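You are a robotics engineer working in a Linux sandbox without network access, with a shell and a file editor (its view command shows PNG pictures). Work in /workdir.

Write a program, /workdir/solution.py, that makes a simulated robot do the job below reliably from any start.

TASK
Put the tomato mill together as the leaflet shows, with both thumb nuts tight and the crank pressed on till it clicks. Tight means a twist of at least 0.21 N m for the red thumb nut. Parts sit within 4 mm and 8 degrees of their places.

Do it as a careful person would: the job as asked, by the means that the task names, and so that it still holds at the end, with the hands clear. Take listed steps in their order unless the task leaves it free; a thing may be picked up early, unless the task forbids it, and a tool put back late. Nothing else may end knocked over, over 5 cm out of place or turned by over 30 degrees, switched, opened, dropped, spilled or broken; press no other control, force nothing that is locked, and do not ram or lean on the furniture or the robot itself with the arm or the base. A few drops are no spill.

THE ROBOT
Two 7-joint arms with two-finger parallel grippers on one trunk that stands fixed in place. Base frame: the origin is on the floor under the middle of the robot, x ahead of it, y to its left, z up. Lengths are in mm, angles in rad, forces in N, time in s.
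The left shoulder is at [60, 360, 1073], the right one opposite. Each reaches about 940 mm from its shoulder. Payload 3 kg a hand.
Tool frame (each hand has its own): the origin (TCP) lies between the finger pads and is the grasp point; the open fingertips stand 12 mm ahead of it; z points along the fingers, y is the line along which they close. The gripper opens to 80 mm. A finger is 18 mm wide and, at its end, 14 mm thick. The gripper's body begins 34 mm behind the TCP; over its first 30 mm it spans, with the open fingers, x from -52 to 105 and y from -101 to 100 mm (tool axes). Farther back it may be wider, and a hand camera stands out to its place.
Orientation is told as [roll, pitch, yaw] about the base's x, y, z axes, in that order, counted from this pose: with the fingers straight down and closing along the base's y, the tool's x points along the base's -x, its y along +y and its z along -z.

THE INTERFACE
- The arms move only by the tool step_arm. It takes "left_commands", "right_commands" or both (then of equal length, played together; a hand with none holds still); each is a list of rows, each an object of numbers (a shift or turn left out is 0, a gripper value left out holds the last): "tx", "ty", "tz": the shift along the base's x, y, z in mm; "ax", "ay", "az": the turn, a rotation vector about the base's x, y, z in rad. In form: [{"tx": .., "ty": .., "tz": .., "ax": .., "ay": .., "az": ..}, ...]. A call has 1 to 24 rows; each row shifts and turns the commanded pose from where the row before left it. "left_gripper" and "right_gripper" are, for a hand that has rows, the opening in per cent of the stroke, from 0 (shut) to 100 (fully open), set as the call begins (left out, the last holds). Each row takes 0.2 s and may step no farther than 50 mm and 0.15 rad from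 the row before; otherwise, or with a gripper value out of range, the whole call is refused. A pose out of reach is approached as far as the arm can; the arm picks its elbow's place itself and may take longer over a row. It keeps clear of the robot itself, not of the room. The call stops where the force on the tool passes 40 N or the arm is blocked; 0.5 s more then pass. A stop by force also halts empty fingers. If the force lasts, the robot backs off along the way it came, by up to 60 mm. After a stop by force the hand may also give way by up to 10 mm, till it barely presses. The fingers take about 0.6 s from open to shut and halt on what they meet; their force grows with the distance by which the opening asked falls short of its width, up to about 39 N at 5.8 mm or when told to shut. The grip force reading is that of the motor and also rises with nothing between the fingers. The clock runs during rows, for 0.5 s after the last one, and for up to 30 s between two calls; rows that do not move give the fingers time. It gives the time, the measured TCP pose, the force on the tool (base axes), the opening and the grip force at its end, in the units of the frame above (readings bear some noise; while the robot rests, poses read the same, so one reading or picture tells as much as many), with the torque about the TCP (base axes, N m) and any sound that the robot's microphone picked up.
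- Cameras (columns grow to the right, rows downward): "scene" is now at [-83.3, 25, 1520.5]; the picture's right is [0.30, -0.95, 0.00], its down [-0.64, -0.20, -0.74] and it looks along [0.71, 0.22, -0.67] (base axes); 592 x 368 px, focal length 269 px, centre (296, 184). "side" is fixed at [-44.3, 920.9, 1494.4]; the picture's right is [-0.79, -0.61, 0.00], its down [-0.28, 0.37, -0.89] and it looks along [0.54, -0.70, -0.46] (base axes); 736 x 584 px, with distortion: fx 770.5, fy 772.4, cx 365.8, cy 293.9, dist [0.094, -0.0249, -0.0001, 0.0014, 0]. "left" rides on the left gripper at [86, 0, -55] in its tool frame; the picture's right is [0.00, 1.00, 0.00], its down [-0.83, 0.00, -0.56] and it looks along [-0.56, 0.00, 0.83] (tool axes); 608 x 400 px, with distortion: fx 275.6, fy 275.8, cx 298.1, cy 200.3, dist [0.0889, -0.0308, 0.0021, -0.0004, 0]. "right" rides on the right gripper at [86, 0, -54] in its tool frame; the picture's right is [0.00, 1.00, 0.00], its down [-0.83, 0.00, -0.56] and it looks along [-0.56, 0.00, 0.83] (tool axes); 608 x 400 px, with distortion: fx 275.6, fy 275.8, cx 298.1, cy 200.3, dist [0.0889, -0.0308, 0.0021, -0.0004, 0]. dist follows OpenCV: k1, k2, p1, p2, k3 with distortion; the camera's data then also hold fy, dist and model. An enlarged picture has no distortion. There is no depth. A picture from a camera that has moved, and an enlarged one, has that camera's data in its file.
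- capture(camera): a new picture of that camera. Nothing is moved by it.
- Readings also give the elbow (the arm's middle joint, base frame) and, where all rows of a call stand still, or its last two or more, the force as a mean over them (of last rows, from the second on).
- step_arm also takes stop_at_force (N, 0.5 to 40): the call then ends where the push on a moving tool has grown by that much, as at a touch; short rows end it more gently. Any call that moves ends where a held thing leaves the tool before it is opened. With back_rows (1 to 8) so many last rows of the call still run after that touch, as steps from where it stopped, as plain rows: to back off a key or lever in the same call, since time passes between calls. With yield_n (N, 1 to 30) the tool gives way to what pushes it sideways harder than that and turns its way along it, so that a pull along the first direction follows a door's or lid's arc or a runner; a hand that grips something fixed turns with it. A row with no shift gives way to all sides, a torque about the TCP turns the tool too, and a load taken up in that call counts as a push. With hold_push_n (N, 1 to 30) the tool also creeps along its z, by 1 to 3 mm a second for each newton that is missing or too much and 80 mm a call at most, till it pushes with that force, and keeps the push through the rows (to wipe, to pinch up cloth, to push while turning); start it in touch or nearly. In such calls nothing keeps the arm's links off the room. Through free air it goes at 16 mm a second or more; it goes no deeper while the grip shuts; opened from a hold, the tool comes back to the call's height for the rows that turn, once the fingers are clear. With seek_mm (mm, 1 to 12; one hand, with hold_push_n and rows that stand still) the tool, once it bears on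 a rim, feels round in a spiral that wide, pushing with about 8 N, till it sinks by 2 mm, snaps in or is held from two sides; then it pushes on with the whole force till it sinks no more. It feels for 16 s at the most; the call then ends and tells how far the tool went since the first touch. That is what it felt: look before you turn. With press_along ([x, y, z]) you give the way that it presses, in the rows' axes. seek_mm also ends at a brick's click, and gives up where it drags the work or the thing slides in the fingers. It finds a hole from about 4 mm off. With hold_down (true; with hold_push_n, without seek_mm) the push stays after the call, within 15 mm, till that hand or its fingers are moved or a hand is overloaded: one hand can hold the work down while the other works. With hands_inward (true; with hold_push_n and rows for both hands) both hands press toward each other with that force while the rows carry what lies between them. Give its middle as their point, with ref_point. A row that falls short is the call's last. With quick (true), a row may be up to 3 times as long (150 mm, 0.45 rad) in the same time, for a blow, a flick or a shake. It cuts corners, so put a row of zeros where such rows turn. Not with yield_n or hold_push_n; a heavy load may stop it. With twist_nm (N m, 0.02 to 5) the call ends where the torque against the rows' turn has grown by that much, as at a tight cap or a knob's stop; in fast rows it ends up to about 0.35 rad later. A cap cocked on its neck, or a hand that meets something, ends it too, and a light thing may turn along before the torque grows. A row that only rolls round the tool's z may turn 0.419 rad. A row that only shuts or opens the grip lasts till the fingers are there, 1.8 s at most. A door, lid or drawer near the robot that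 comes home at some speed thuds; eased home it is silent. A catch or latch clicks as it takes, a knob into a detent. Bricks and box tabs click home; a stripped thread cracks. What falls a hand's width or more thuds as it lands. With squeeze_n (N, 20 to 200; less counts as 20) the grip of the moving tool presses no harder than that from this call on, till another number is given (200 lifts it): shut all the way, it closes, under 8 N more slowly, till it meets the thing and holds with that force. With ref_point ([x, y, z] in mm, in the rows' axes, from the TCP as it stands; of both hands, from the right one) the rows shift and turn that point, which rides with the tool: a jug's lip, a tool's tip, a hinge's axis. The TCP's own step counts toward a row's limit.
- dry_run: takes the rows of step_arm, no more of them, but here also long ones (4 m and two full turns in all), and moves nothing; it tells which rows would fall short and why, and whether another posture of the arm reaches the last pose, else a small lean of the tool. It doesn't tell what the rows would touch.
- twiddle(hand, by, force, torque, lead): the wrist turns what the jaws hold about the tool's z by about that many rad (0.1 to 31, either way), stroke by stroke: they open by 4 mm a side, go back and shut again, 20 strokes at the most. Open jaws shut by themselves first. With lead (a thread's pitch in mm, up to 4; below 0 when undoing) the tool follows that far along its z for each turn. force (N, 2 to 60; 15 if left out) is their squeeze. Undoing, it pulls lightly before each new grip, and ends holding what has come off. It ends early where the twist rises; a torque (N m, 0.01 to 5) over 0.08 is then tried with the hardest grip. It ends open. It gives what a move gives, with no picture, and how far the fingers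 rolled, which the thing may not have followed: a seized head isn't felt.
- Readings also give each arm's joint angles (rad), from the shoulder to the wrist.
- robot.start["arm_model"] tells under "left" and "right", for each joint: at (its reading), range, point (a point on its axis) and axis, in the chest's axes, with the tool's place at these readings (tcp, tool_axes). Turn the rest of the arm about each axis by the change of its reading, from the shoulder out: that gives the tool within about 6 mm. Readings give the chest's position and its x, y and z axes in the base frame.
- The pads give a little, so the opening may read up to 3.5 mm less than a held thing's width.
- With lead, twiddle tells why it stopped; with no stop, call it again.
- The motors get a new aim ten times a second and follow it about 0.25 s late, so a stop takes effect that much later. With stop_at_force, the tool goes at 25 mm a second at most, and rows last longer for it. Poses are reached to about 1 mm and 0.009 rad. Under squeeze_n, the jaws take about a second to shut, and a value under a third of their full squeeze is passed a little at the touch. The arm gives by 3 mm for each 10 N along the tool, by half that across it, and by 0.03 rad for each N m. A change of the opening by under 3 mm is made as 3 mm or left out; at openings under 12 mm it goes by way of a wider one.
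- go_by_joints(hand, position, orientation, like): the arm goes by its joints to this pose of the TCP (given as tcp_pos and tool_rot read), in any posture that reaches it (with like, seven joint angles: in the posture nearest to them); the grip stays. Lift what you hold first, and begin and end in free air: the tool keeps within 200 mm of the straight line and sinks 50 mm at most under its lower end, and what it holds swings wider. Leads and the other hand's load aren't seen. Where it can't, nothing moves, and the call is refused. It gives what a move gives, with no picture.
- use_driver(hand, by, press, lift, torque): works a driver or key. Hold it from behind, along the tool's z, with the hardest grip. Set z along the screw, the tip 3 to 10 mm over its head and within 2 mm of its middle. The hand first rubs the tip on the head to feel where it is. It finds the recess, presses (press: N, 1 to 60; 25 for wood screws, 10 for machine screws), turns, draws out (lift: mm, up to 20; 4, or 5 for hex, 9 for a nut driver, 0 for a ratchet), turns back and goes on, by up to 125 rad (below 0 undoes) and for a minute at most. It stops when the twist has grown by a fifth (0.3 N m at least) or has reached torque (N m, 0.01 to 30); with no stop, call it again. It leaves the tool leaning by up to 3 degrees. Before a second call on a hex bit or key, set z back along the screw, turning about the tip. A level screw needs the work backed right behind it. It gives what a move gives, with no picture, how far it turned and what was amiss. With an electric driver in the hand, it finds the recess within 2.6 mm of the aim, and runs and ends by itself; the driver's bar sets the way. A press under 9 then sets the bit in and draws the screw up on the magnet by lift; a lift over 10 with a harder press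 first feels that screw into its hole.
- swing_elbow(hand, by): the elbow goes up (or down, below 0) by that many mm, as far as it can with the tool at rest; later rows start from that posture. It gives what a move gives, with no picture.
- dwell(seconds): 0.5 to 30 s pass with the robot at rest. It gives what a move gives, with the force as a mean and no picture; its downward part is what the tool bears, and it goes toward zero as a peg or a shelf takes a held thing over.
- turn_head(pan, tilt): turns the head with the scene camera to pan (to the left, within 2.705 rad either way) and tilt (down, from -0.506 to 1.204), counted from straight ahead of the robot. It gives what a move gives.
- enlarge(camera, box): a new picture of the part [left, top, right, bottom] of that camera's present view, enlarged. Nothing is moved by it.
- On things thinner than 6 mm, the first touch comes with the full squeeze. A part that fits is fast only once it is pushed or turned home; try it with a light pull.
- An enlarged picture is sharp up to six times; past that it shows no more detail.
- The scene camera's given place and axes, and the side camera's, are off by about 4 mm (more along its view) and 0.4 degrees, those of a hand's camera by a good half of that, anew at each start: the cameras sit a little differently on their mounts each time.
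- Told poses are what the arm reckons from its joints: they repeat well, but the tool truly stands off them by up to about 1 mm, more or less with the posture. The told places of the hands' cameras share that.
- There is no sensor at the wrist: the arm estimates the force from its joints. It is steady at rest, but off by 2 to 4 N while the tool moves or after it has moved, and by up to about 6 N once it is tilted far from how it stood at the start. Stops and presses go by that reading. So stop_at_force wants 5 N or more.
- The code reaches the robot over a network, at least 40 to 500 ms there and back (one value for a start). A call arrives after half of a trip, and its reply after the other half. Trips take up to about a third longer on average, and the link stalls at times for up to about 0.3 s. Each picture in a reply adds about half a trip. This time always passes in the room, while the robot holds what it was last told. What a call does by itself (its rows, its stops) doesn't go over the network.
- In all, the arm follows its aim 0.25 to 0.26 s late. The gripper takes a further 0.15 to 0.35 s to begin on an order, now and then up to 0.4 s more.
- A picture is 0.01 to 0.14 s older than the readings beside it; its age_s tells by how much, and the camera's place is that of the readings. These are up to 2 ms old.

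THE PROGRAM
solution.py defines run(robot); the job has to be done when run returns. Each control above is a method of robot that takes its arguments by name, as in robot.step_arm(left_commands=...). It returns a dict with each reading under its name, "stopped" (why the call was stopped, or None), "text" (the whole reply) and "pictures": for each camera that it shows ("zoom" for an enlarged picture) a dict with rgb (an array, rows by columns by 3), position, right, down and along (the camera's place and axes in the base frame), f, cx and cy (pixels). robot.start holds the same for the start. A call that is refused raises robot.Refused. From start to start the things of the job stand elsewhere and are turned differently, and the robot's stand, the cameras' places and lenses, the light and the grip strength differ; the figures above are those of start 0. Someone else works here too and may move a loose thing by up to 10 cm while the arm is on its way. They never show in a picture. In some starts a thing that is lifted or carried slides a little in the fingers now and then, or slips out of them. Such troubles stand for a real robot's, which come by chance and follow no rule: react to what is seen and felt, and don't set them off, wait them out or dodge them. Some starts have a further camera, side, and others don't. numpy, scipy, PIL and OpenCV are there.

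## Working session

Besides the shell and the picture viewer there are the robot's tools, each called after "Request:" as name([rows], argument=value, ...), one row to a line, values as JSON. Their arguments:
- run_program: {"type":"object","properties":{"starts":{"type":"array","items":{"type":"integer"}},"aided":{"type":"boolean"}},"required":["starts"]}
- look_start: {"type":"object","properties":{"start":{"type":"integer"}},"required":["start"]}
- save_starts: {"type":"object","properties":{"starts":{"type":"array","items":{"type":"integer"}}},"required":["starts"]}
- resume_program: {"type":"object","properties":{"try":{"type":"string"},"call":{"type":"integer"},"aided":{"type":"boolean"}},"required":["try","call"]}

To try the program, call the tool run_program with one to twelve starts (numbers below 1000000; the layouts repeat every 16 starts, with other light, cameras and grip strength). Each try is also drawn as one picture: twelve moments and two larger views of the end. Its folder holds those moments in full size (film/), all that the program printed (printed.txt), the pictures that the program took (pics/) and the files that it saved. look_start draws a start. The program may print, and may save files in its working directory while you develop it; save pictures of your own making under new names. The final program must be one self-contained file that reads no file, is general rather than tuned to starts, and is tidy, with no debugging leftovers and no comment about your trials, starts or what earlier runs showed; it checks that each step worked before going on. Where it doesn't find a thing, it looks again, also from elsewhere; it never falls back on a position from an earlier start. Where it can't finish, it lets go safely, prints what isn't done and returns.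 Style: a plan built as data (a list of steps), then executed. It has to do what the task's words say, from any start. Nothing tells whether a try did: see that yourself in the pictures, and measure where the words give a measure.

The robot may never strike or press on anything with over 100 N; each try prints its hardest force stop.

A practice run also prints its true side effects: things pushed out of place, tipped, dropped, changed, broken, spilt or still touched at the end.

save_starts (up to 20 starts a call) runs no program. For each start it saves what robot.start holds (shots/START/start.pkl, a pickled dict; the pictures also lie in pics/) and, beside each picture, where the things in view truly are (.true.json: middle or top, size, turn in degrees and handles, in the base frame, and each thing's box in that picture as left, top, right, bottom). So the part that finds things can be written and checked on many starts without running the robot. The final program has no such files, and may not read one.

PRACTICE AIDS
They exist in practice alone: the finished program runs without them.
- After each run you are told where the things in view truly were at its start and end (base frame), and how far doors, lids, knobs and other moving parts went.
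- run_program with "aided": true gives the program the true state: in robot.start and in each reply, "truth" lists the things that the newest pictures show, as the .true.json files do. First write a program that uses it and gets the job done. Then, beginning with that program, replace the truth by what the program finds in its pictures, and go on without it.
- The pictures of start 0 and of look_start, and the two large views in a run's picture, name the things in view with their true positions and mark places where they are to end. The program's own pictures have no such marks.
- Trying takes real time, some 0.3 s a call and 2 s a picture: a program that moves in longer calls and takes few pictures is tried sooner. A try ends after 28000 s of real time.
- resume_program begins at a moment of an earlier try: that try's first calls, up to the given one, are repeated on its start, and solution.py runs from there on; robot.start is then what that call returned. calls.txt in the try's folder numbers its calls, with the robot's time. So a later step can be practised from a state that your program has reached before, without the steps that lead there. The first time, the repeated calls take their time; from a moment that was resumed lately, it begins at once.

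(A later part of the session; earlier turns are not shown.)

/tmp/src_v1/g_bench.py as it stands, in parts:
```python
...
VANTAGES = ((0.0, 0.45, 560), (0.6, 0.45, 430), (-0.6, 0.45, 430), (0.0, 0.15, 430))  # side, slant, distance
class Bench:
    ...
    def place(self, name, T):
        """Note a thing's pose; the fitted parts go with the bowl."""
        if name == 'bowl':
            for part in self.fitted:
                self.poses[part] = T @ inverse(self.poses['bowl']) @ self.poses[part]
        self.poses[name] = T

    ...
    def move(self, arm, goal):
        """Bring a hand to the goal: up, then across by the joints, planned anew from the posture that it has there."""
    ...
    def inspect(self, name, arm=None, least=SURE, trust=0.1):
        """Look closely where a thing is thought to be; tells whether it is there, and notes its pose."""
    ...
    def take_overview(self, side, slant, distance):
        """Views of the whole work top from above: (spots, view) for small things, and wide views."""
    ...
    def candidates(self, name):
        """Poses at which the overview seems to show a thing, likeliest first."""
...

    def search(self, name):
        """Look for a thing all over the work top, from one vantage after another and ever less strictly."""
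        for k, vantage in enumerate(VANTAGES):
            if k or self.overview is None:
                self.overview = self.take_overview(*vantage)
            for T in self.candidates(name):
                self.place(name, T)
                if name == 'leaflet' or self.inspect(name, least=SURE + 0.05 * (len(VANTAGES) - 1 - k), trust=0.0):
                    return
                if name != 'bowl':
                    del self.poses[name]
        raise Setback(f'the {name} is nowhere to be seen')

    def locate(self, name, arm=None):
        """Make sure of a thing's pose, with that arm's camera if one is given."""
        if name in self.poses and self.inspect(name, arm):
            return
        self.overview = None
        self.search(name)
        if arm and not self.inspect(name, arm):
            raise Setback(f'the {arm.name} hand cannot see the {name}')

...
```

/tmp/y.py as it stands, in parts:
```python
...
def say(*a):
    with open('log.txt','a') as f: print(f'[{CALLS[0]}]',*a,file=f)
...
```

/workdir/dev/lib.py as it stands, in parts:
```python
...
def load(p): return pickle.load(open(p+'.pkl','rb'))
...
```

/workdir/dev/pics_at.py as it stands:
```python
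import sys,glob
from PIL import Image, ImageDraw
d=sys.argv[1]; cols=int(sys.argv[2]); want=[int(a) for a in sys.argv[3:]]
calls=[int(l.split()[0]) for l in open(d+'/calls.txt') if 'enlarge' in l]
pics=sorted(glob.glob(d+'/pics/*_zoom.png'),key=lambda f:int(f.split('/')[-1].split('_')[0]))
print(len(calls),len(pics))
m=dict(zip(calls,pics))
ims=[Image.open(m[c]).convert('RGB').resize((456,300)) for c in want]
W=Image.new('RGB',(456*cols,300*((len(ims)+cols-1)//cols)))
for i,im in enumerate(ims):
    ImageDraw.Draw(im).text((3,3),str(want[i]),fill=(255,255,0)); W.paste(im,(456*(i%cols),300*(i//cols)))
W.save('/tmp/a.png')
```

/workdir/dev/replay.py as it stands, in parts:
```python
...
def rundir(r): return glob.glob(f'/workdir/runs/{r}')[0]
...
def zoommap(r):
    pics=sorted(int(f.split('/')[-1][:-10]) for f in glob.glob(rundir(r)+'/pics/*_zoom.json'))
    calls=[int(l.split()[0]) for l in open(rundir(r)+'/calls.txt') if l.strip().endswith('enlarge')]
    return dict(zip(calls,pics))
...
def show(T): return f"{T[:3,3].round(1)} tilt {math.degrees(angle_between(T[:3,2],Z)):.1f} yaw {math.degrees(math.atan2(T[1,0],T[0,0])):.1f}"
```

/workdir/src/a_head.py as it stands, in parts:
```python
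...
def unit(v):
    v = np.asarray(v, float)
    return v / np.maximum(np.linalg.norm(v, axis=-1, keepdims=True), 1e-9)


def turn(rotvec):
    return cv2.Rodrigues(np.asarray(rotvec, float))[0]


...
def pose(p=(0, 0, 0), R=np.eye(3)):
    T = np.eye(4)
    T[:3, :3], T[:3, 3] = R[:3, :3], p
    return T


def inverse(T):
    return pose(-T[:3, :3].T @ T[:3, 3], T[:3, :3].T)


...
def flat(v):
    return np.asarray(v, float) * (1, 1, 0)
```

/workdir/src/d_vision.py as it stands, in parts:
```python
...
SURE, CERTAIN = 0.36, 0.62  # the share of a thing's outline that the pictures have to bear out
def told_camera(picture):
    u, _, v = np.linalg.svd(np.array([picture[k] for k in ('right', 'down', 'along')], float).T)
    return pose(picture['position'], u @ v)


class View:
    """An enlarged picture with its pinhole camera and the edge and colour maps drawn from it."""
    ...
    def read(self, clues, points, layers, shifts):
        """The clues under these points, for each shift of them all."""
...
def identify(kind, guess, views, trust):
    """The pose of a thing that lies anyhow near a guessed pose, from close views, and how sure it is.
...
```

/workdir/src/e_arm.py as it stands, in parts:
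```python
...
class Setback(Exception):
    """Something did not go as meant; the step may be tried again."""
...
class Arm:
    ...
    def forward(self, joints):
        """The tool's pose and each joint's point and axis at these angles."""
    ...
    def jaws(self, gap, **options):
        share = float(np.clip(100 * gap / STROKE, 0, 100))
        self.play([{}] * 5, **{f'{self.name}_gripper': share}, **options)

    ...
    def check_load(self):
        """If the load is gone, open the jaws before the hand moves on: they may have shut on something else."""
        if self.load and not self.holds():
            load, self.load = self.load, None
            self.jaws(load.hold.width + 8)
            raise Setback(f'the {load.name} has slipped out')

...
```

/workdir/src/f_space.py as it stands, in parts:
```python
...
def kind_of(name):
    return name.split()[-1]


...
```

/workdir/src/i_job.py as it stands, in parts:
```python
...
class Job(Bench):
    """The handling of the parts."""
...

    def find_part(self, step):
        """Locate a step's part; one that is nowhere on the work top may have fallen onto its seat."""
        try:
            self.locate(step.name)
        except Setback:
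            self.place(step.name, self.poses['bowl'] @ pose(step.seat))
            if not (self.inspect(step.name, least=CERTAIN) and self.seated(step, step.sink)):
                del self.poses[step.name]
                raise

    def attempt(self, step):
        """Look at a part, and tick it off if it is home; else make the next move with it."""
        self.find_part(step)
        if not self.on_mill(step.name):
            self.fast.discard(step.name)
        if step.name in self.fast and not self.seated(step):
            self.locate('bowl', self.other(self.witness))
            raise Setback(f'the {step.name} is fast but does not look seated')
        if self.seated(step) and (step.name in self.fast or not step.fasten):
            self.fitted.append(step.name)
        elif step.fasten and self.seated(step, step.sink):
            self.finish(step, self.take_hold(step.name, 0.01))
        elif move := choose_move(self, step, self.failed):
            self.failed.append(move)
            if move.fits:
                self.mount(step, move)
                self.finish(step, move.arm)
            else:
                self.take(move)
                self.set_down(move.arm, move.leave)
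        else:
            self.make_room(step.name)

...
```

```bash
cd /workdir && grep -h -B3 "SETBACK.*slipped" runs/0[2-5]*/log.txt | grep -E "SETBACK|\* " | cut -c1-210 | head -60
```

```text
[338]    * go_by_joints {'hand': 'left', 'position': [630.3818694397794, -20.102024851093944, 959.3992999868155], 'orientation': [-0.0018487842453552839, 0.006307154173469831, -1.5258768790465158], 'like': [0.5
[338] SETBACK Setback('the bush has slipped out')
[435]    * go_by_joints [] left [671.5, 122.2, 969.0] F [-0.8, 0.5, -0.9] M [-0.08, 0.02, -0.04] gap 0.0 {'stopped': 'the held thing left the tool; the commanded pose is now the measured one', 'heard': 'thud', 
[435] SETBACK Setback('the bush has slipped out')
[604]    * go_by_joints [] right [543.7, -214.9, 983.2] F [0.8, 2.2, 1.6] M [-0.21, 0.17, 0.15] gap 0.0 {'stopped': 'the held thing left the tool; the commanded pose is now the measured one', 'heard': 'thud', '
[604] SETBACK Setback('the crank has slipped out')
[139]    * step_arm [] left [474.5, 354.0, 918.0] F [0.2, 0.7, -1.9] M [0.02, 0.08, 0.1] gap 0.0 {'stopped': 'the held thing left the tool; the commanded pose is now the measured one'}
[139] SETBACK Setback('the disc has slipped out')
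[286]    * step_arm [] left [645.5, 141.8, 818.2] F [0.3, -0.7, -0.6] M [0.14, 0.03, 0.1] gap 0.0 {'stopped': 'the held thing left the tool; the commanded pose is now the measured one'}
[286] SETBACK Setback('the spring has slipped out')
[396]    * step_arm [] right [695.1, -319.3, 979.0] F [0.3, 1.1, 0.7] M [-0.06, -0.14, -0.14] gap 0.0 {'stopped': 'the held thing left the tool; the commanded pose is now the measured one', 'heard': 'thud'}
[396] SETBACK Setback('the bar has slipped out')
[696]    * go_by_joints [] right [591.1, -242.7, 980.4] F [-0.1, 2.3, 0.0] M [-0.28, 0.0, 0.07] gap 0.0 {'stopped': 'the held thing left the tool; the commanded pose is now the measured one', 'heard': 'thud', '
[696] SETBACK Setback('the crank has slipped out')
[668]    * go_by_joints [] right [609.4, -318.6, 1012.3] F [0.2, -0.2, 1.1] M [0.0, 0.04, 0.11] gap 0.0 {'stopped': 'the held thing left the tool; the commanded pose is now the measured one', 'heard': 'thud', '
[668] SETBACK Setback('the crank has slipped out')
[757]    * go_by_joints [] right [671.4, -206.4, 980.0] F [2.6, 1.6, 0.7] M [-0.15, 0.25, -0.07] gap 0.0 {'stopped': 'the held thing left the tool; the commanded pose is now the measured one', 'heard': 'thud', 
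[757] SETBACK Setback('the crank has slipped out')
[868]    * go_by_joints [] right [619.9, -216.5, 985.4] F [2.9, 3.5, -0.2] M [-0.44, 0.22, 0.1] gap 0.0 {'stopped': 'the held thing left the tool; the commanded pose is now the measured one', 'heard': 'thud', '
[868] SETBACK Setback('the crank has slipped out')
[343]    * step_arm [] left [696.7, 235.3, 1003.6] F [2.0, -0.5, -1.4] M [0.31, 0.09, -0.09] gap 0.0 {'stopped': 'the held thing left the tool; the commanded pose is now the measured one', 'heard': 'thud'}
[343] SETBACK Setback('the spring has slipped out')
[483]    * step_arm [] right [583.8, -290.4, 801.5] F [-0.6, 0.4, -1.3] M [0.02, -0.28, -0.17] gap 0.0 {'stopped': 'the held thing left the tool; the commanded pose is now the measured one'}
[483] SETBACK Setback('the bar has slipped out')
[712]    * go_by_joints [] right [457.6, -159.8, 981.6] F [-0.5, -1.2, -1.1] M [0.11, -0.15, 0.0] gap 0.0 {'stopped': 'the held thing left the tool; the commanded pose is now the measured one', 'heard': 'thud',
[712] SETBACK Setback('the first nut has slipped out')
[1076]    * step_arm [] right [538.6, -309.0, 918.3] F [0.7, -1.1, -0.7] M [0.14, 0.18, -0.09] gap 0.0 {'stopped': 'the held thing left the tool; the commanded pose is now the measured one'}
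[1076] SETBACK Setback('the crank has slipped out')
[1148]    * go_by_joints [] right [517.7, -304.8, 1000.6] F [1.4, -0.3, -1.2] M [0.16, 0.34, -0.05] gap 0.0 {'stopped': 'the held thing left the tool; the commanded pose is now the measured one', 'heard': 'thud
[1148] SETBACK Setback('the crank has slipped out')
[624]    * step_arm [] right [696.3, -322.8, 938.2] F [2.2, 0.4, 1.6] M [-0.04, 0.11, 0.07] gap 0.0 {'stopped': 'the held thing left the tool; the commanded pose is now the measured one', 'heard': 'thud'}
[624] SETBACK Setback('the second nut has slipped out')
[388]    * step_arm [] right [694.1, -318.9, 963.2] F [-1.1, -0.2, -2.1] M [0.05, 0.05, 0.07] gap 0.0 {'stopped': 'the held thing left the tool; the commanded pose is now the measured one', 'heard': 'thud'}
[388] SETBACK Setback('the bar has slipped out')
[775]    * go_by_joints [] right [502.8, -283.5, 1001.2] F [0.8, 0.3, -2.8] M [0.01, 0.18, 0.0] gap 0.0 {'stopped': 'the held thing left the tool; the commanded pose is now the measured one', 'heard': 'thud', '
[775] SETBACK Setback('the crank has slipped out')
[466]    * go_by_joints [] left [639.1, 266.2, 986.3] F [-1.9, -6.3, 2.5] M [0.6, -0.32, 0.2] gap 0.0 {'stopped': 'the held thing left the tool; the commanded pose is now the measured one', 'heard': 'thud', 'st
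[466] SETBACK Setback('the bush has slipped out')
```

```bash
cd /workdir && python3 dev/pics_at.py runs/055_start363 3 674 677 680 683 715 718 721 724 727; grep -n "SURE\b.*=\|CERTAIN.*=" src/*.py | head -3
```

```text
480 480
src/d_vision.py:3:SURE, CERTAIN = 0.36, 0.62  # the share of a thing's outline that the pictures have to bear out
src/g_bench.py:99:    def inspect(self, name, arm=None, least=SURE, trust=0.1):
src/g_bench.py:161:                if name == 'leaflet' or self.inspect(name, least=SURE + 0.05 * (len(VANTAGES) - 1 - k), trust=0.0):
```

View /tmp/a.png

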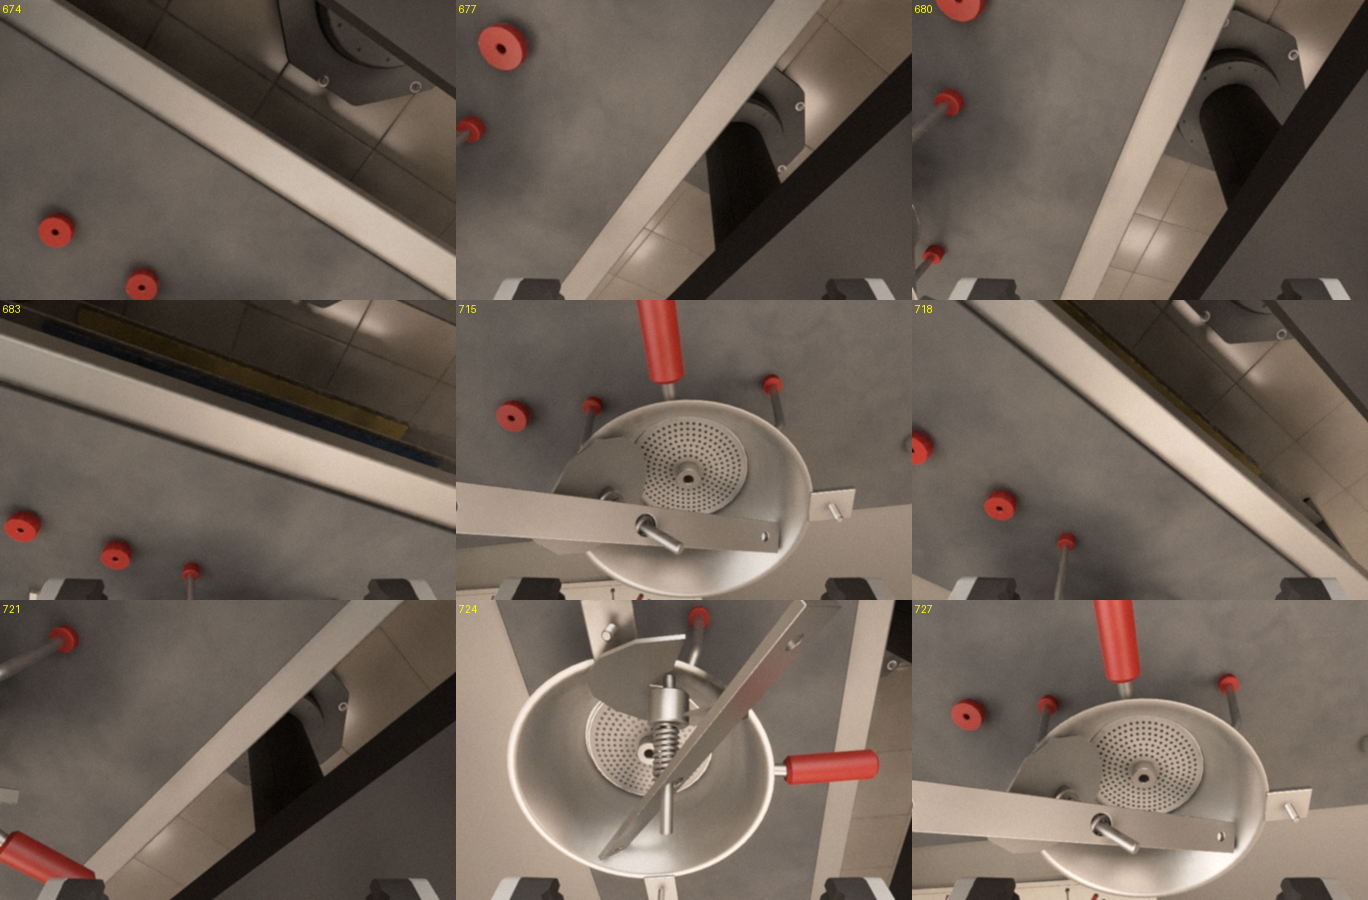

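```bash
cd /workdir && for k in bar disc rotor spring bush nut crank bowl; do echo -n "$k: "; grep -h "  id .* $k " runs/03[0-9]*/log.txt runs/04*/log.txt runs/05*/log.txt 2>/dev/null | awk '{print $3}' | sort -n | awk '{a[NR]=$1} END{printf "n=%d ",NR; for(i=1;i<=14&&i<=NR;i++)printf "%s ",a[i]; print " | 10%",a[int(NR*.1)+1],"med",a[int(NR/2)]}'; done; grep "  id 0.[0-5].* bar " runs/03[0-9]*/log.txt runs/04*/log.txt runs/05*/log.txt | cut -c1-140; cat dev/replay.py; sed -n 1,224p src/d_vision.py
```

```text
bar: n=127 0.22 0.24 0.27 0.27 0.28 0.29 0.30 0.73 0.74 0.75 0.75 0.76 0.76 0.76  | 10% 0.76 med 0.84
disc: n=127 0.10 0.12 0.45 0.47 0.49 0.50 0.51 0.54 0.55 0.55 0.67 0.67 0.70 0.70  | 10% 0.70 med 0.76
rotor: n=190 0.08 0.13 0.16 0.17 0.17 0.18 0.18 0.18 0.18 0.18 0.18 0.18 0.18 0.18  | 10% 0.19 med 0.78
spring: n=149 0.09 0.18 0.20 0.20 0.21 0.21 0.21 0.21 0.52 0.55 0.56 0.56 0.57 0.57  | 10% 0.57 med 0.75
bush: n=179 0.03 0.12 0.18 0.20 0.21 0.21 0.22 0.23 0.23 0.23 0.24 0.25 0.28 0.29  | 10% 0.45 med 0.80
nut: n=273 0.00 0.00 0.00 0.00 0.00 0.00 0.00 0.00 0.00 0.00 0.00 0.00 0.00 0.00  | 10% 0.75 med 0.81
crank: n=185 0.00 0.13 0.15 0.27 0.29 0.33 0.37 0.67 0.67 0.67 0.67 0.67 0.68 0.68  | 10% 0.68 med 0.74
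bowl: n=550 0.58 0.63 0.65 0.66 0.66 0.66 0.66 0.67 0.67 0.67 0.68 0.68 0.68 0.68  | 10% 0.72 med 0.79
runs/035_start100/log.txt:[356]   id 0.29 bar [729.5  29.6 884.5] tilt 0.0 yaw 89.9
runs/035_start101/log.txt:[371]   id 0.24 bar [578.1 -79.4 880. ] tilt 5.1 yaw 176.6
runs/035_start103/log.txt:[437]   id 0.28 bar [522.   10.2 885. ] tilt 0.0 yaw 89.3
runs/035_start105/log.txt:[362]   id 0.22 bar [520.9  18.2 887.2] tilt 0.0 yaw 175.4
runs/035_start108/log.txt:[373]   id 0.27 bar [529.6  29.5 885.7] tilt 0.0 yaw -90.1
runs/035_start109/log.txt:[564]   id 0.27 bar [579.4 -20.  884.5] tilt 0.0 yaw 90.0
runs/035_start111/log.txt:[357]   id 0.30 bar [551.1   9.  884.6] tilt 0.0 yaw 92.3
exec(open('/workdir/dev/lib.py').read())
import re
def rundir(r): return glob.glob(f'/workdir/runs/{r}')[0]
def cp_before(r,call):
    cps=sorted((int(f.split('/')[-1].split('_')[1]),f) for f in glob.glob(rundir(r)+'/cp_*.pkl'))
    return restore(([f for n,f in cps if n<=call] or [cps[0][1]])[-1])
def zoommap(r):
    pics=sorted(int(f.split('/')[-1][:-10]) for f in glob.glob(rundir(r)+'/pics/*_zoom.json'))
    calls=[int(l.split()[0]) for l in open(rundir(r)+'/calls.txt') if l.strip().endswith('enlarge')]
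    return dict(zip(calls,pics))
def zooms(r): return sorted(zoommap(r))
def view_at(r,call,job=None,arm=None):
    d=rundir(r); job=job or cp_before(r,call)
    n=zoommap(r)[call]; p=json.load(open(f'{d}/pics/{n:03d}_zoom.json')); p['rgb']=cv2.imread(f'{d}/pics/{n:03d}_zoom.png')[:,:,::-1]
    rd=[eval(l.split(' ',1)[1]) for l in open(d+'/dw.txt') if int(l.split()[0])==call-1][0]
    a=min(job.arms,key=lambda a:np.linalg.norm(np.array(p['position'])-rd[a.name][0]))
    pos,rot,gap=rd[a.name]; tool=pose(pos,Rotation.from_euler('xyz',rot).as_matrix()@DOWN)
    v=View(p,tool,a.mount,[(Mesh(*finger_solids(gap)),tool)]); v.arm=a; v.call=call
    return v
def id_case(r,call,name):
    job=cp_before(r,call); z=[c for c in zooms(r) if c<=call][-2:]
    vs=[view_at(r,c,job) for c in z]
    for v in vs: v.hidden_by=v.hand+job.solids(name)
    return job,vs
def show(T): return f"{T[:3,3].round(1)} tilt {math.degrees(angle_between(T[:3,2],Z)):.1f} yaw {math.degrees(math.atan2(T[1,0],T[0,0])):.1f}"
# ---------------------------------------------------------------- pictures

SURE, CERTAIN = 0.36, 0.62  # the share of a thing's outline that the pictures have to bear out


def told_camera(picture):
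    u, _, v = np.linalg.svd(np.array([picture[k] for k in ('right', 'down', 'along')], float).T)
    return pose(picture['position'], u @ v)


class View:
    """An enlarged picture with its pinhole camera and the edge and colour maps drawn from it."""

    def __init__(self, picture, tool, mount, hand):
        self.tool, self.camera = tool, tool @ mount
        self.hand, self.hidden_by, self.masked = hand, hand, hand
        self.focal = float(picture['f'])
        self.centre = np.array([picture['cx'], picture['cy']], float) - 0.5
        self.rgb = np.ascontiguousarray(picture['rgb'], np.uint8)
        self.size = np.array(self.rgb.shape[1::-1])
        self.maps = {}

    @property
    def eye(self):
        return self.camera[:3, 3]

    def project(self, points):
        local = apply(inverse(self.camera), points)
        depth = np.maximum(local[..., 2], 1.0)
        return local[..., :2] / depth[..., None] * self.focal + self.centre, depth

    def inside(self, pixels, margin=3):
        return np.all((pixels >= margin) & (pixels < self.size - 1 - margin), axis=-1)

    def tones(self):
        """Brightness on a square-root scale, and redness."""
        if 'tones' not in self.maps:
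            rgb = self.rgb.astype(np.float32)
            r, g, b = cv2.split(cv2.GaussianBlur(rgb, (0, 0), 0.8))
            redness = (r - (g + b) / 2) / (r + g + b + 25)
            self.maps['tones'] = np.sqrt(rgb.mean(2) + 10), redness - np.median(redness).clip(-0.05, 0.05)
        return self.maps['tones']

    def slopes(self, blur):
        """Edge vectors, in units of the picture's own grain."""
        if blur not in self.maps:
            best = None
            for tone, least in zip(self.tones(), (0.02, 0.004)):
                smooth = cv2.GaussianBlur(tone, (0, 0), blur)
                g = cv2.merge([cv2.Scharr(smooth, -1, 1, 0), cv2.Scharr(smooth, -1, 0, 1)]) / 32
                size = cv2.magnitude(g[..., 0].copy(), g[..., 1].copy())
                grain = max(1.6 * float(np.percentile(size[::3, ::3], 35)), least / blur)
                g, size = g / grain, size / grain
                best = (g, size) if best is None else (np.where((size > best[1])[..., None], g, best[0]), None)
            self.maps[blur] = best[0]
        return self.maps[blur]

    def looks(self, paint, scale):
        """Where the picture shows that kind of surface, at scale pixels to the mm."""
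        redness = self.tones()[1]
        if paint == RIBBED:
            busy = np.linalg.norm(self.slopes(1.0), axis=2) > 3
            return (redness < 0.15) & (cv2.blur(busy.astype(np.float32), (round(4 * scale) + 1,) * 2) > 0.4)
        return redness > 0.08 if paint == RED else redness < 0.15

    def clues(self, within, place):
        """A stack of maps that leave known things out: edges nearby for eight directions, then red."""
        slack = max(1, round(within * self.focal / np.linalg.norm(place - self.eye)))
        known = np.zeros(self.rgb.shape[:2], np.uint8)
        for mesh, T in self.masked:
            pixels, depth = self.project(apply(T, mesh.verts))
            for corners in np.rint(pixels[mesh.faces[depth[mesh.faces].min(1) > 5]]).astype(np.int32):
                cv2.fillConvexPoly(known, corners, 1)
        free = 1 - cv2.dilate(known, np.ones((5, 5), np.uint8))
        free[[0, -1]] = free[:, [0, -1]] = 0
        g = self.slopes(1.0 if slack < 5 else 2.0)
        power = (g * g).sum(2) + 1e-6
        disc = cv2.getStructuringElement(cv2.MORPH_ELLIPSE, (2 * slack + 1,) * 2)
        layers = []
        for a in np.arange(8) * math.pi / 8:
            share = np.square(g[..., 0] * math.cos(a) + g[..., 1] * math.sin(a)) / power
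            near = cv2.dilate(free * power / (power + 16) * np.square(np.square(share)), disc)
            near = cv2.blur(near, (slack | 1,) * 2)
            layers.append(near - 0.8 * cv2.blur(near, (10 * slack + 11,) * 2))
        layers.append(((self.tones()[1] - 0.07) / 0.1).clip(0, 1))
        return (np.stack(layers) * free).astype(np.float32)

    def covered(self, points, things, slack=0.6):
        """Which of the points lie behind one of the (mesh, pose) things."""
        pixels, depth = self.project(points)
        hidden = np.zeros(len(points), bool)
        if not len(points):
            return hidden
        low, high = pixels.min(0), pixels.max(0)
        for mesh, T in things:
            eye = apply(inverse(T), self.eye)
            front = np.einsum('ij,ij->i', mesh.normals, eye - mesh.middles) > 0
            uv, z = self.project(apply(T, mesh.verts))
            tri = mesh.faces[front]
            lo, hi = uv[tri].min(1), uv[tri].max(1)
            near = np.all((hi >= low) & (lo <= high), 1) & (z[tri].min(1) > 5)
            tri, lo, hi = tri[near], lo[near], hi[near]
            i, k = np.nonzero((pixels[:, :1] >= lo[:, 0]) & (pixels[:, :1] <= hi[:, 0])
                              & (pixels[:, 1:] >= lo[:, 1]) & (pixels[:, 1:] <= hi[:, 1]))
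            d = uv[tri[k]] - pixels[i, None]
            e, f = np.roll(d, -1, 1), np.roll(d, -2, 1)
            share = e[..., 0] * f[..., 1] - e[..., 1] * f[..., 0]
            share /= np.minimum(share.sum(1, keepdims=True), -1e-9)
            nearness = (share / z[tri[k]]).sum(1)
            hidden[i[(share.min(1) > 0) & (nearness * (depth[i] - slack) > 1)]] = True
        return hidden

    def outline(self, mesh, T, count):
        """The visible edge points of a mesh at pose T: places, pixels, pixel normals, weights."""
        points, runs, contour = mesh.outline(apply(inverse(T), self.eye), count)
        points, runs = apply(T, points), runs @ T[:3, :3].T
        pixels = self.project(points)[0]
        along = unit(self.project(points + 0.1 * runs)[0] - pixels)
        keep = self.inside(pixels)
        keep[keep] = ~self.covered(points[keep], [(mesh, T)] + self.hidden_by)
        normals = np.c_[-along[:, 1], along[:, 0]]
        return points[keep], pixels[keep], normals[keep], np.where(contour, 1.0, 0.5)[keep]

    def patches(self, mesh, T, count, others=()):
        """Points on the visible faces of a mesh at pose T, and their paint."""
        points, faces = mesh.surface(count)
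        facing = np.einsum('ij,ij->i', mesh.normals[faces], unit(apply(inverse(T), self.eye) - points)) > 0.3
        points, paints = apply(T, points[facing]), mesh.paint[faces[facing]]
        seen = ~self.covered(points, [(mesh, T), *others])
        return points[seen], paints[seen]

    def probes(self, mesh, T):
        """Where to read the clues for a mesh at pose T: points, the layer for each, and weights."""
        points, runs, contour = mesh.outline(apply(inverse(T), self.eye), 120)
        points, runs = apply(T, points), runs @ T[:3, :3].T
        seen = ~self.covered(points, [(mesh, T)])
        along = (self.project(points + 0.1 * runs)[0] - self.project(points)[0])[seen]
        layers = np.rint(np.arctan2(along[:, 0], -along[:, 1]) * 8 / math.pi).astype(int) % 8
        weights = np.where(contour, 1.0, 0.6)[seen]
        patches, paints = self.patches(mesh, T, 40)
        red = paints == RED
        colours = np.where(red, 0.4 / max(red.sum(), 1), -0.4 / max((~red).sum(), 4))
        return (np.r_[points[seen], patches], np.r_[layers, np.full(len(red), 8)],
                np.r_[weights / weights.sum(), colours])

    def read(self, clues, points, layers, shifts):
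        """The clues under these points, for each shift of them all."""
        lens = np.array([[self.focal, 0, self.centre[0] + 0.5], [0, self.focal, self.centre[1] + 0.5], [0, 0, 1]])
        to_pixels = self.camera[:3, :3] @ lens.T
        a, b = ((points - self.eye) @ to_pixels).T.astype('f4'), (shifts @ to_pixels).T.astype('f4')
        near = 1 / np.maximum(a[2] + b[2][:, None], 1)
        u, v = (((a[k] + b[k][:, None]) * near).clip(0, self.size[k] - 1).astype(np.int32) for k in (0, 1))
        return clues.take((layers * self.size[1] + v) * self.size[0] + u)

    def edge_strength(self, pixels, normals, offsets, blur):
        """For each point, how much of an edge lies across its normal at each offset (0 to 1)."""
        at = (pixels[:, None] + offsets[None, :, None] * normals[:, None]).astype(np.float32)
        g = cv2.remap(self.slopes(blur), at, None, cv2.INTER_LINEAR)
        across = np.abs(np.einsum('ijk,ik->ij', g, normals))
        size = np.linalg.norm(g, axis=2) + 1e-6
        ridge = ndimage.maximum_filter1d(across, 2 * int(round(1.5 * blur / (offsets[1] - offsets[0]))) + 1, axis=1)
        return across ** 2 / (across ** 2 + 9) * (across / size) ** 8 * (across / (ridge + 1e-6)) ** 4


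def scan(mesh, turns, spots, views, slack):
    """Try a mesh resting on each spot in each turn; gives (score, pose) for the best tries, best first."""
    centre = spots.mean(0)
    stacks = [v.clues(slack, centre) for v in views]
    found = []
    for R in turns:
        lift = max(-(mesh.verts @ R[2]).min(), 0.0)
        T = pose(centre - flat(R @ mesh.middle) + lift * Z, R)
        probes = [v.probes(mesh, T) for v in views]
        shifts = spots - centre
        for stride, keep in ((7, max(50, len(spots) // 25)), (1, 12)):
            scores = sum(v.read(stack, points[::stride], layers[::stride], shifts) @ weights[::stride]
                         for v, stack, (points, layers, weights) in zip(views, stacks, probes)) / len(views)
            best = np.argsort(-scores)[:keep]
            shifts, scores = shifts[best], scores[best]
        found += [(float(score), shifted(T, shift)) for score, shift in zip(scores, shifts)]
    return sorted(found, key=lambda hit: -hit[0])


def distinct(hits, mesh, apart, count, angle=math.pi):
    """The best of the hits that lie apart from each other, in place or in lean."""
    kept = []
    for score, T in hits:
        if len(kept) < count and all(np.linalg.norm(apply(T, mesh.middle) - apply(K, mesh.middle)) > apart
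                                     or angle_between(T[:3, 2], K[:3, 2]) > angle for _, K in kept):
            kept.append((score, T))
    return kept


def grid(centre, half, pitch, heights=(0,)):
    xs, ys = (np.arange(-h, h + 0.1, pitch) for h in np.broadcast_to(half, 2))
    return centre + np.stack(np.meshgrid(xs, ys, heights), -1).reshape(-1, 3)


def nudged(T, step, about):
    """Pose T turned by step[3:] about a point and shifted by step[:3]."""
    R = turn(step[3:])
    return pose(about + step[:3] + R @ (T[:3, 3] - about), R @ T[:3, :3])


def edge_terms(view, mesh, T, about, reach, count):
    """Edge profiles across the outline, and how a nudge of the pose moves each point along them."""
    points, pixels, normals, weights = view.outline(mesh, T, count)
    if len(points) < 5:
        return None
    pull = np.stack([np.einsum('ij,ij->i', view.project(points + 0.1 * d)[0] - pixels, normals) * 10
                     for d in (X, Y, Z)], 1)
    span = max(3.0, reach * np.linalg.norm(pull, axis=1).mean())
    blur = 1.0 if span < 14 else 2.0
    offsets = np.linspace(-span, span, 2 * int(min(span / 0.5 / blur, 40)) + 1)
    return dict(jac=np.c_[pull, np.cross(points - about, pull)], offsets=offsets, weights=weights, blur=blur,
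                strength=view.edge_strength(pixels, normals, offsets, blur))


def settle(terms, stiffness, rest, step, widths):
    """Slide the outline onto the nearest strong edges, looking ever more narrowly."""
    for width in widths:
        A, b = stiffness.copy(), stiffness @ rest
        for t in terms:
            sigma = max(width * t['offsets'][-1], 0.9 * t['blur'])
```

```bash
cd /workdir && cat > /tmp/t.py <<'E'
exec(open('/workdir/dev/replay.py').read())
r='055_start363'; zm=zoommap(r)
def v(c):
    d=rundir(r); n=zm[c]; p=json.load(open(f'{d}/pics/{n:03d}_zoom.json')); p['rgb']=cv2.imread(f'{d}/pics/{n:03d}_zoom.png')[:,:,::-1]
    return View(p,told_camera(p),np.eye(4),[])
def meet(vs):
    A=np.zeros((3,3));b=np.zeros(3)
    for w in vs:
        ray=unit(w.camera[:3,:3]@np.r_[(w.size/2-w.centre)/w.focal,1]); M=np.eye(3)-np.outer(ray,ray); A+=M;b+=M@w.eye
    return np.linalg.solve(A,b)
for pair in [(547,550),(553,556),(559,562),(610,613),(616,619),(623,626),(674,677),(680,683),(718,721),(752-3,752)]:
    if not all(c in zm for c in pair): print('skip',pair); continue
    vs=[v(c) for c in pair]; p=meet(vs); p[2]=754
    T,s=identify('bar',pose(p,turn(Z*math.pi/2)),vs,0.0); print(pair,meet(vs).round(),f'{s:.2f}',show(T))
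E
timeout 500 python3 -u /tmp/t.py
```

```text
(547, 550) [ 297. -287.  760.] 0.41 [ 307.8 -284.3  741. ] tilt 0.0 yaw 88.8
(553, 556) [ 297. -257.  759.] 0.38 [ 299.8 -272.   736.3] tilt 0.0 yaw 89.7
(559, 562) [ 297. -168.  760.] 0.43 [ 287.5 -161.9  775.8] tilt 0.0 yaw 89.6
(610, 613) [ 310. -201.  759.] 0.39 [ 310.1 -198.3  753.4] tilt 0.0 yaw 88.7
(616, 619) [ 310. -232.  759.] 0.41 [ 309.5 -231.1  753.3] tilt 0.0 yaw 88.8
(623, 626) [788. -54. 760.] 0.19 [788.1 -47.  771.9] tilt 0.0 yaw 176.7
(674, 677) [ 310. -202.  763.] 0.39 [ 310.  -198.8  753.7] tilt 0.0 yaw 88.7
(680, 683) [ 311. -132.  759.] 0.44 [ 314.7 -127.2  778.8] tilt 0.0 yaw 88.8
(718, 721) [ 315. -141.  782.] 0.40 [ 310.6 -127.4  749.8] tilt 0.0 yaw 88.7
(749, 752) [490. -29. 833.] 0.20 [482.4 -34.4 749.1] tilt 0.0 yaw 62.1
```

```bash
cd /workdir && cat > /tmp/t.py <<'E'
import glob,re,collections,numpy as np
S=collections.defaultdict(list); O=collections.defaultdict(list)
for f in sorted(glob.glob('runs/0[45]*/log.txt')+glob.glob('runs/03[3-9]*/log.txt')):
    L=open(f).read().split('\n')
    for i,l in enumerate(L):
        m=re.search(r'id (0\.\d+) (\w+) \[',l)
        if m:
            nxt=L[i+1] if i+1<len(L) else ''
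            (S if 'FITTED' in nxt else O)[m[2]].append(float(m[1]))
for k in S:
    s=np.sort(S[k]); o=np.sort(O[k]); print(k,'seated',len(s),s[:5],np.median(s),' others in .25-.66:',o[(o>.25)&(o<.66)])
E
python3 /tmp/t.py
```

```text
disc seated 30 [0.7  0.74 0.77 0.78 0.78] 0.82  others in .25-.66: [0.45 0.47 0.49 0.5  0.51 0.54 0.55 0.55]
rotor seated 31 [0.77 0.8  0.81 0.85 0.85] 0.86  others in .25-.66: [0.26 0.27 0.28 0.28 0.28 0.29 0.31 0.33 0.34 0.35 0.37 0.37 0.38 0.49
 0.5 ]
spring seated 31 [0.55 0.56 0.57 0.62 0.66] 0.73  others in .25-.66: [0.52 0.56 0.57 0.57 0.57 0.57 0.57 0.58 0.58 0.58 0.58 0.58 0.59 0.59
 0.6  0.6  0.6  0.61]
bar seated 31 [0.73 0.74 0.75 0.75 0.76] 0.8  others in .25-.66: [0.27 0.27 0.28 0.29 0.3 ]
bush seated 33 [0.54 0.59 0.61 0.61 0.62] 0.71  others in .25-.66: [0.28 0.29 0.31 0.32 0.33 0.45 0.53 0.65]
nut seated 60 [0.62 0.64 0.71 0.72 0.73] 0.78  others in .25-.66: [0.27 0.28 0.33]
crank seated 31 [0.67 0.68 0.68 0.69 0.7 ] 0.77  others in .25-.66: [0.27 0.29 0.33 0.37]
```

```bash
cd /workdir && python3 - <<'E'
p='src/i_job.py'
s=open(p).read()
old=s[s.index("    def find_part(self, step):"):s.index("    def attempt(self, step):")]
new='''    def find_part(self, step):
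        """Locate a step's part; one that is lost may have fallen onto its seat, so that is looked at first."""
        if step.name not in self.poses:
            self.place(step.name, self.poses['bowl'] @ pose(step.seat))
            try:
                if self.inspect(step.name, least=CERTAIN, trust=0.0):
                    return
            except Setback as setback:
                print(setback)
            del self.poses[step.name]
        self.locate(step.name)

'''
new='''    def find_part(self, step):
        """Locate a step's part; one that is lost may have fallen onto its seat, so that is looked at first."""
        if not (step.name not in self.poses and self.is_near(step.name, self.poses['bowl'] @ pose(step.seat), CERTAIN)):
            self.locate(step.name)

'''
s=s.replace(old,new)
open(p,'w').write(s)
p='src/g_bench.py'
s=open(p).read()
old=s[s.index("    def search(self, name):"):s.index("    def locate(self, name, arm=None):")]
new='''    def is_near(self, name, T, least):
        """Look whether a thing that is sought lies near pose T; if not, it stays unknown."""
        found = False
        self.place(name, T)
        try:
            found = name == 'leaflet' or self.inspect(name, least=least, trust=0.0)
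        finally:
            if not found and name != 'bowl':
                del self.poses[name]
        return found

    def search(self, name):
        """Look for a thing all over the work top, from one vantage after another and ever less strictly."""
        for k, vantage in enumerate(VANTAGES):
            if k or self.overview is None:
                self.overview = self.take_overview(*vantage)
            least = CERTAIN if name == 'bar' else SURE + 0.05 * (len(VANTAGES) - 1 - k)  # any strip is much like a bar
            if any(self.is_near(name, T, least) for T in self.candidates(name)):
                return
        raise Setback(f'the {name} is nowhere to be seen')

'''
s=s.replace(old,new)
open(p,'w').write(s)
p='src/d_vision.py'
s=open(p).read()
s=s.replace("SURE, CERTAIN = 0.36, 0.62","SURE, CERTAIN = 0.36, 0.52")
open(p,'w').write(s)
E
grep -n CERTAIN src/*.py; awk 'length>120' src/*.py
cat > dev/x_stress.py <<'E'


# ---- induced drops (development only)
import random
RNG=random.Random(); DROP={}; COUNT={}; BOWL=[None]
MODES=dict(disc=['swing','swing','over'],rotor=['swing','swing','over','entered'],spring=['swing','entered'],bar=['swing','swing','over','entered','threaded'],
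           bush=['swing','entered','threaded'],nut=['swing','entered'],crank=['swing','swing','entered'])
_take=Job.take
def take(self,move):
    name=move.load.name; DROP.clear(); BOWL[0]=self.poses['bowl']
    if move.fits and COUNT.get(name,0)<(3 if name=='bar' else 2) and RNG.random()<0.8:
        COUNT[name]=COUNT.get(name,0)+1
        DROP.update(mode=RNG.choice(MODES[kind_of(name)]),u=RNG.random())
    _take(self,move)
Job.take=take
def drop(arm,why):
    say('INDUCED DROP',why,show(arm.load.name,inverse(BOWL[0])@arm.tool@arm.load.pose)); print('induced',why,arm.load.name); DROP.clear(); arm.jaws(arm.gap+14); arm.jaws(0)
_swing=Arm.swing_to
def swing_to(self,T,joints):
    if self.load and DROP.get('mode')=='swing':
        for u in (DROP['u'],DROP['u']*0.7,DROP['u']*0.4):
            q=self.joints+(joints-self.joints)*u; P=self.forward(q)[0]
            if self.load.name in('bar','rotor','disc') or np.linalg.norm(flat(P[:3,3]-BOWL[0][:3,3]))>125:
                _swing(self,P,q); drop(self,'swing'); return 'the held thing left the tool'
    return _swing(self,T,joints)
Arm.swing_to=swing_to
_enter=Job.enter
def enter(self,arm,T,threaded):
    if DROP.get('mode')=='over': drop(arm,'over'); arm.check_load()
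    _enter(self,arm,T,threaded)
    if DROP.get('mode')==('threaded' if threaded else 'entered'): drop(arm,DROP['mode']); arm.check_load()
Job.enter=enter
_co=Job.carry_out
def carry_out(self,plan):
    RNG.seed(int(self.robot.start['pictures']['left']['rgb'].sum()))
    return _co(self,[s for s in plan if 'nut' not in s.name])
Job.carry_out=carry_out
_at=Job.attempt; LOST=[0]
def attempt2(self,step):
    try: _at(self,step)
    except Setback as e:
        LOST[0]+='nowhere' in str(e)
        if LOST[0]>0: raise RuntimeError('lost '+step.name)
        raise
Job.attempt=attempt2
E
cat dev/x_log.py dev/x_stress.py > /tmp/y.py; ./build.sh /tmp/y.py
```

```text
src/d_vision.py:3:SURE, CERTAIN = 0.36, 0.52  # the share of a thing's outline that the pictures have to bear out
src/g_bench.py:170:            least = CERTAIN if name == 'bar' else SURE + 0.05 * (len(VANTAGES) - 1 - k)  # any strip is much like a bar
src/i_job.py:264:        if not (step.name not in self.poses and self.is_near(step.name, self.poses['bowl'] @ pose(step.seat), CERTAIN)):
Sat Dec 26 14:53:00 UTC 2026
```

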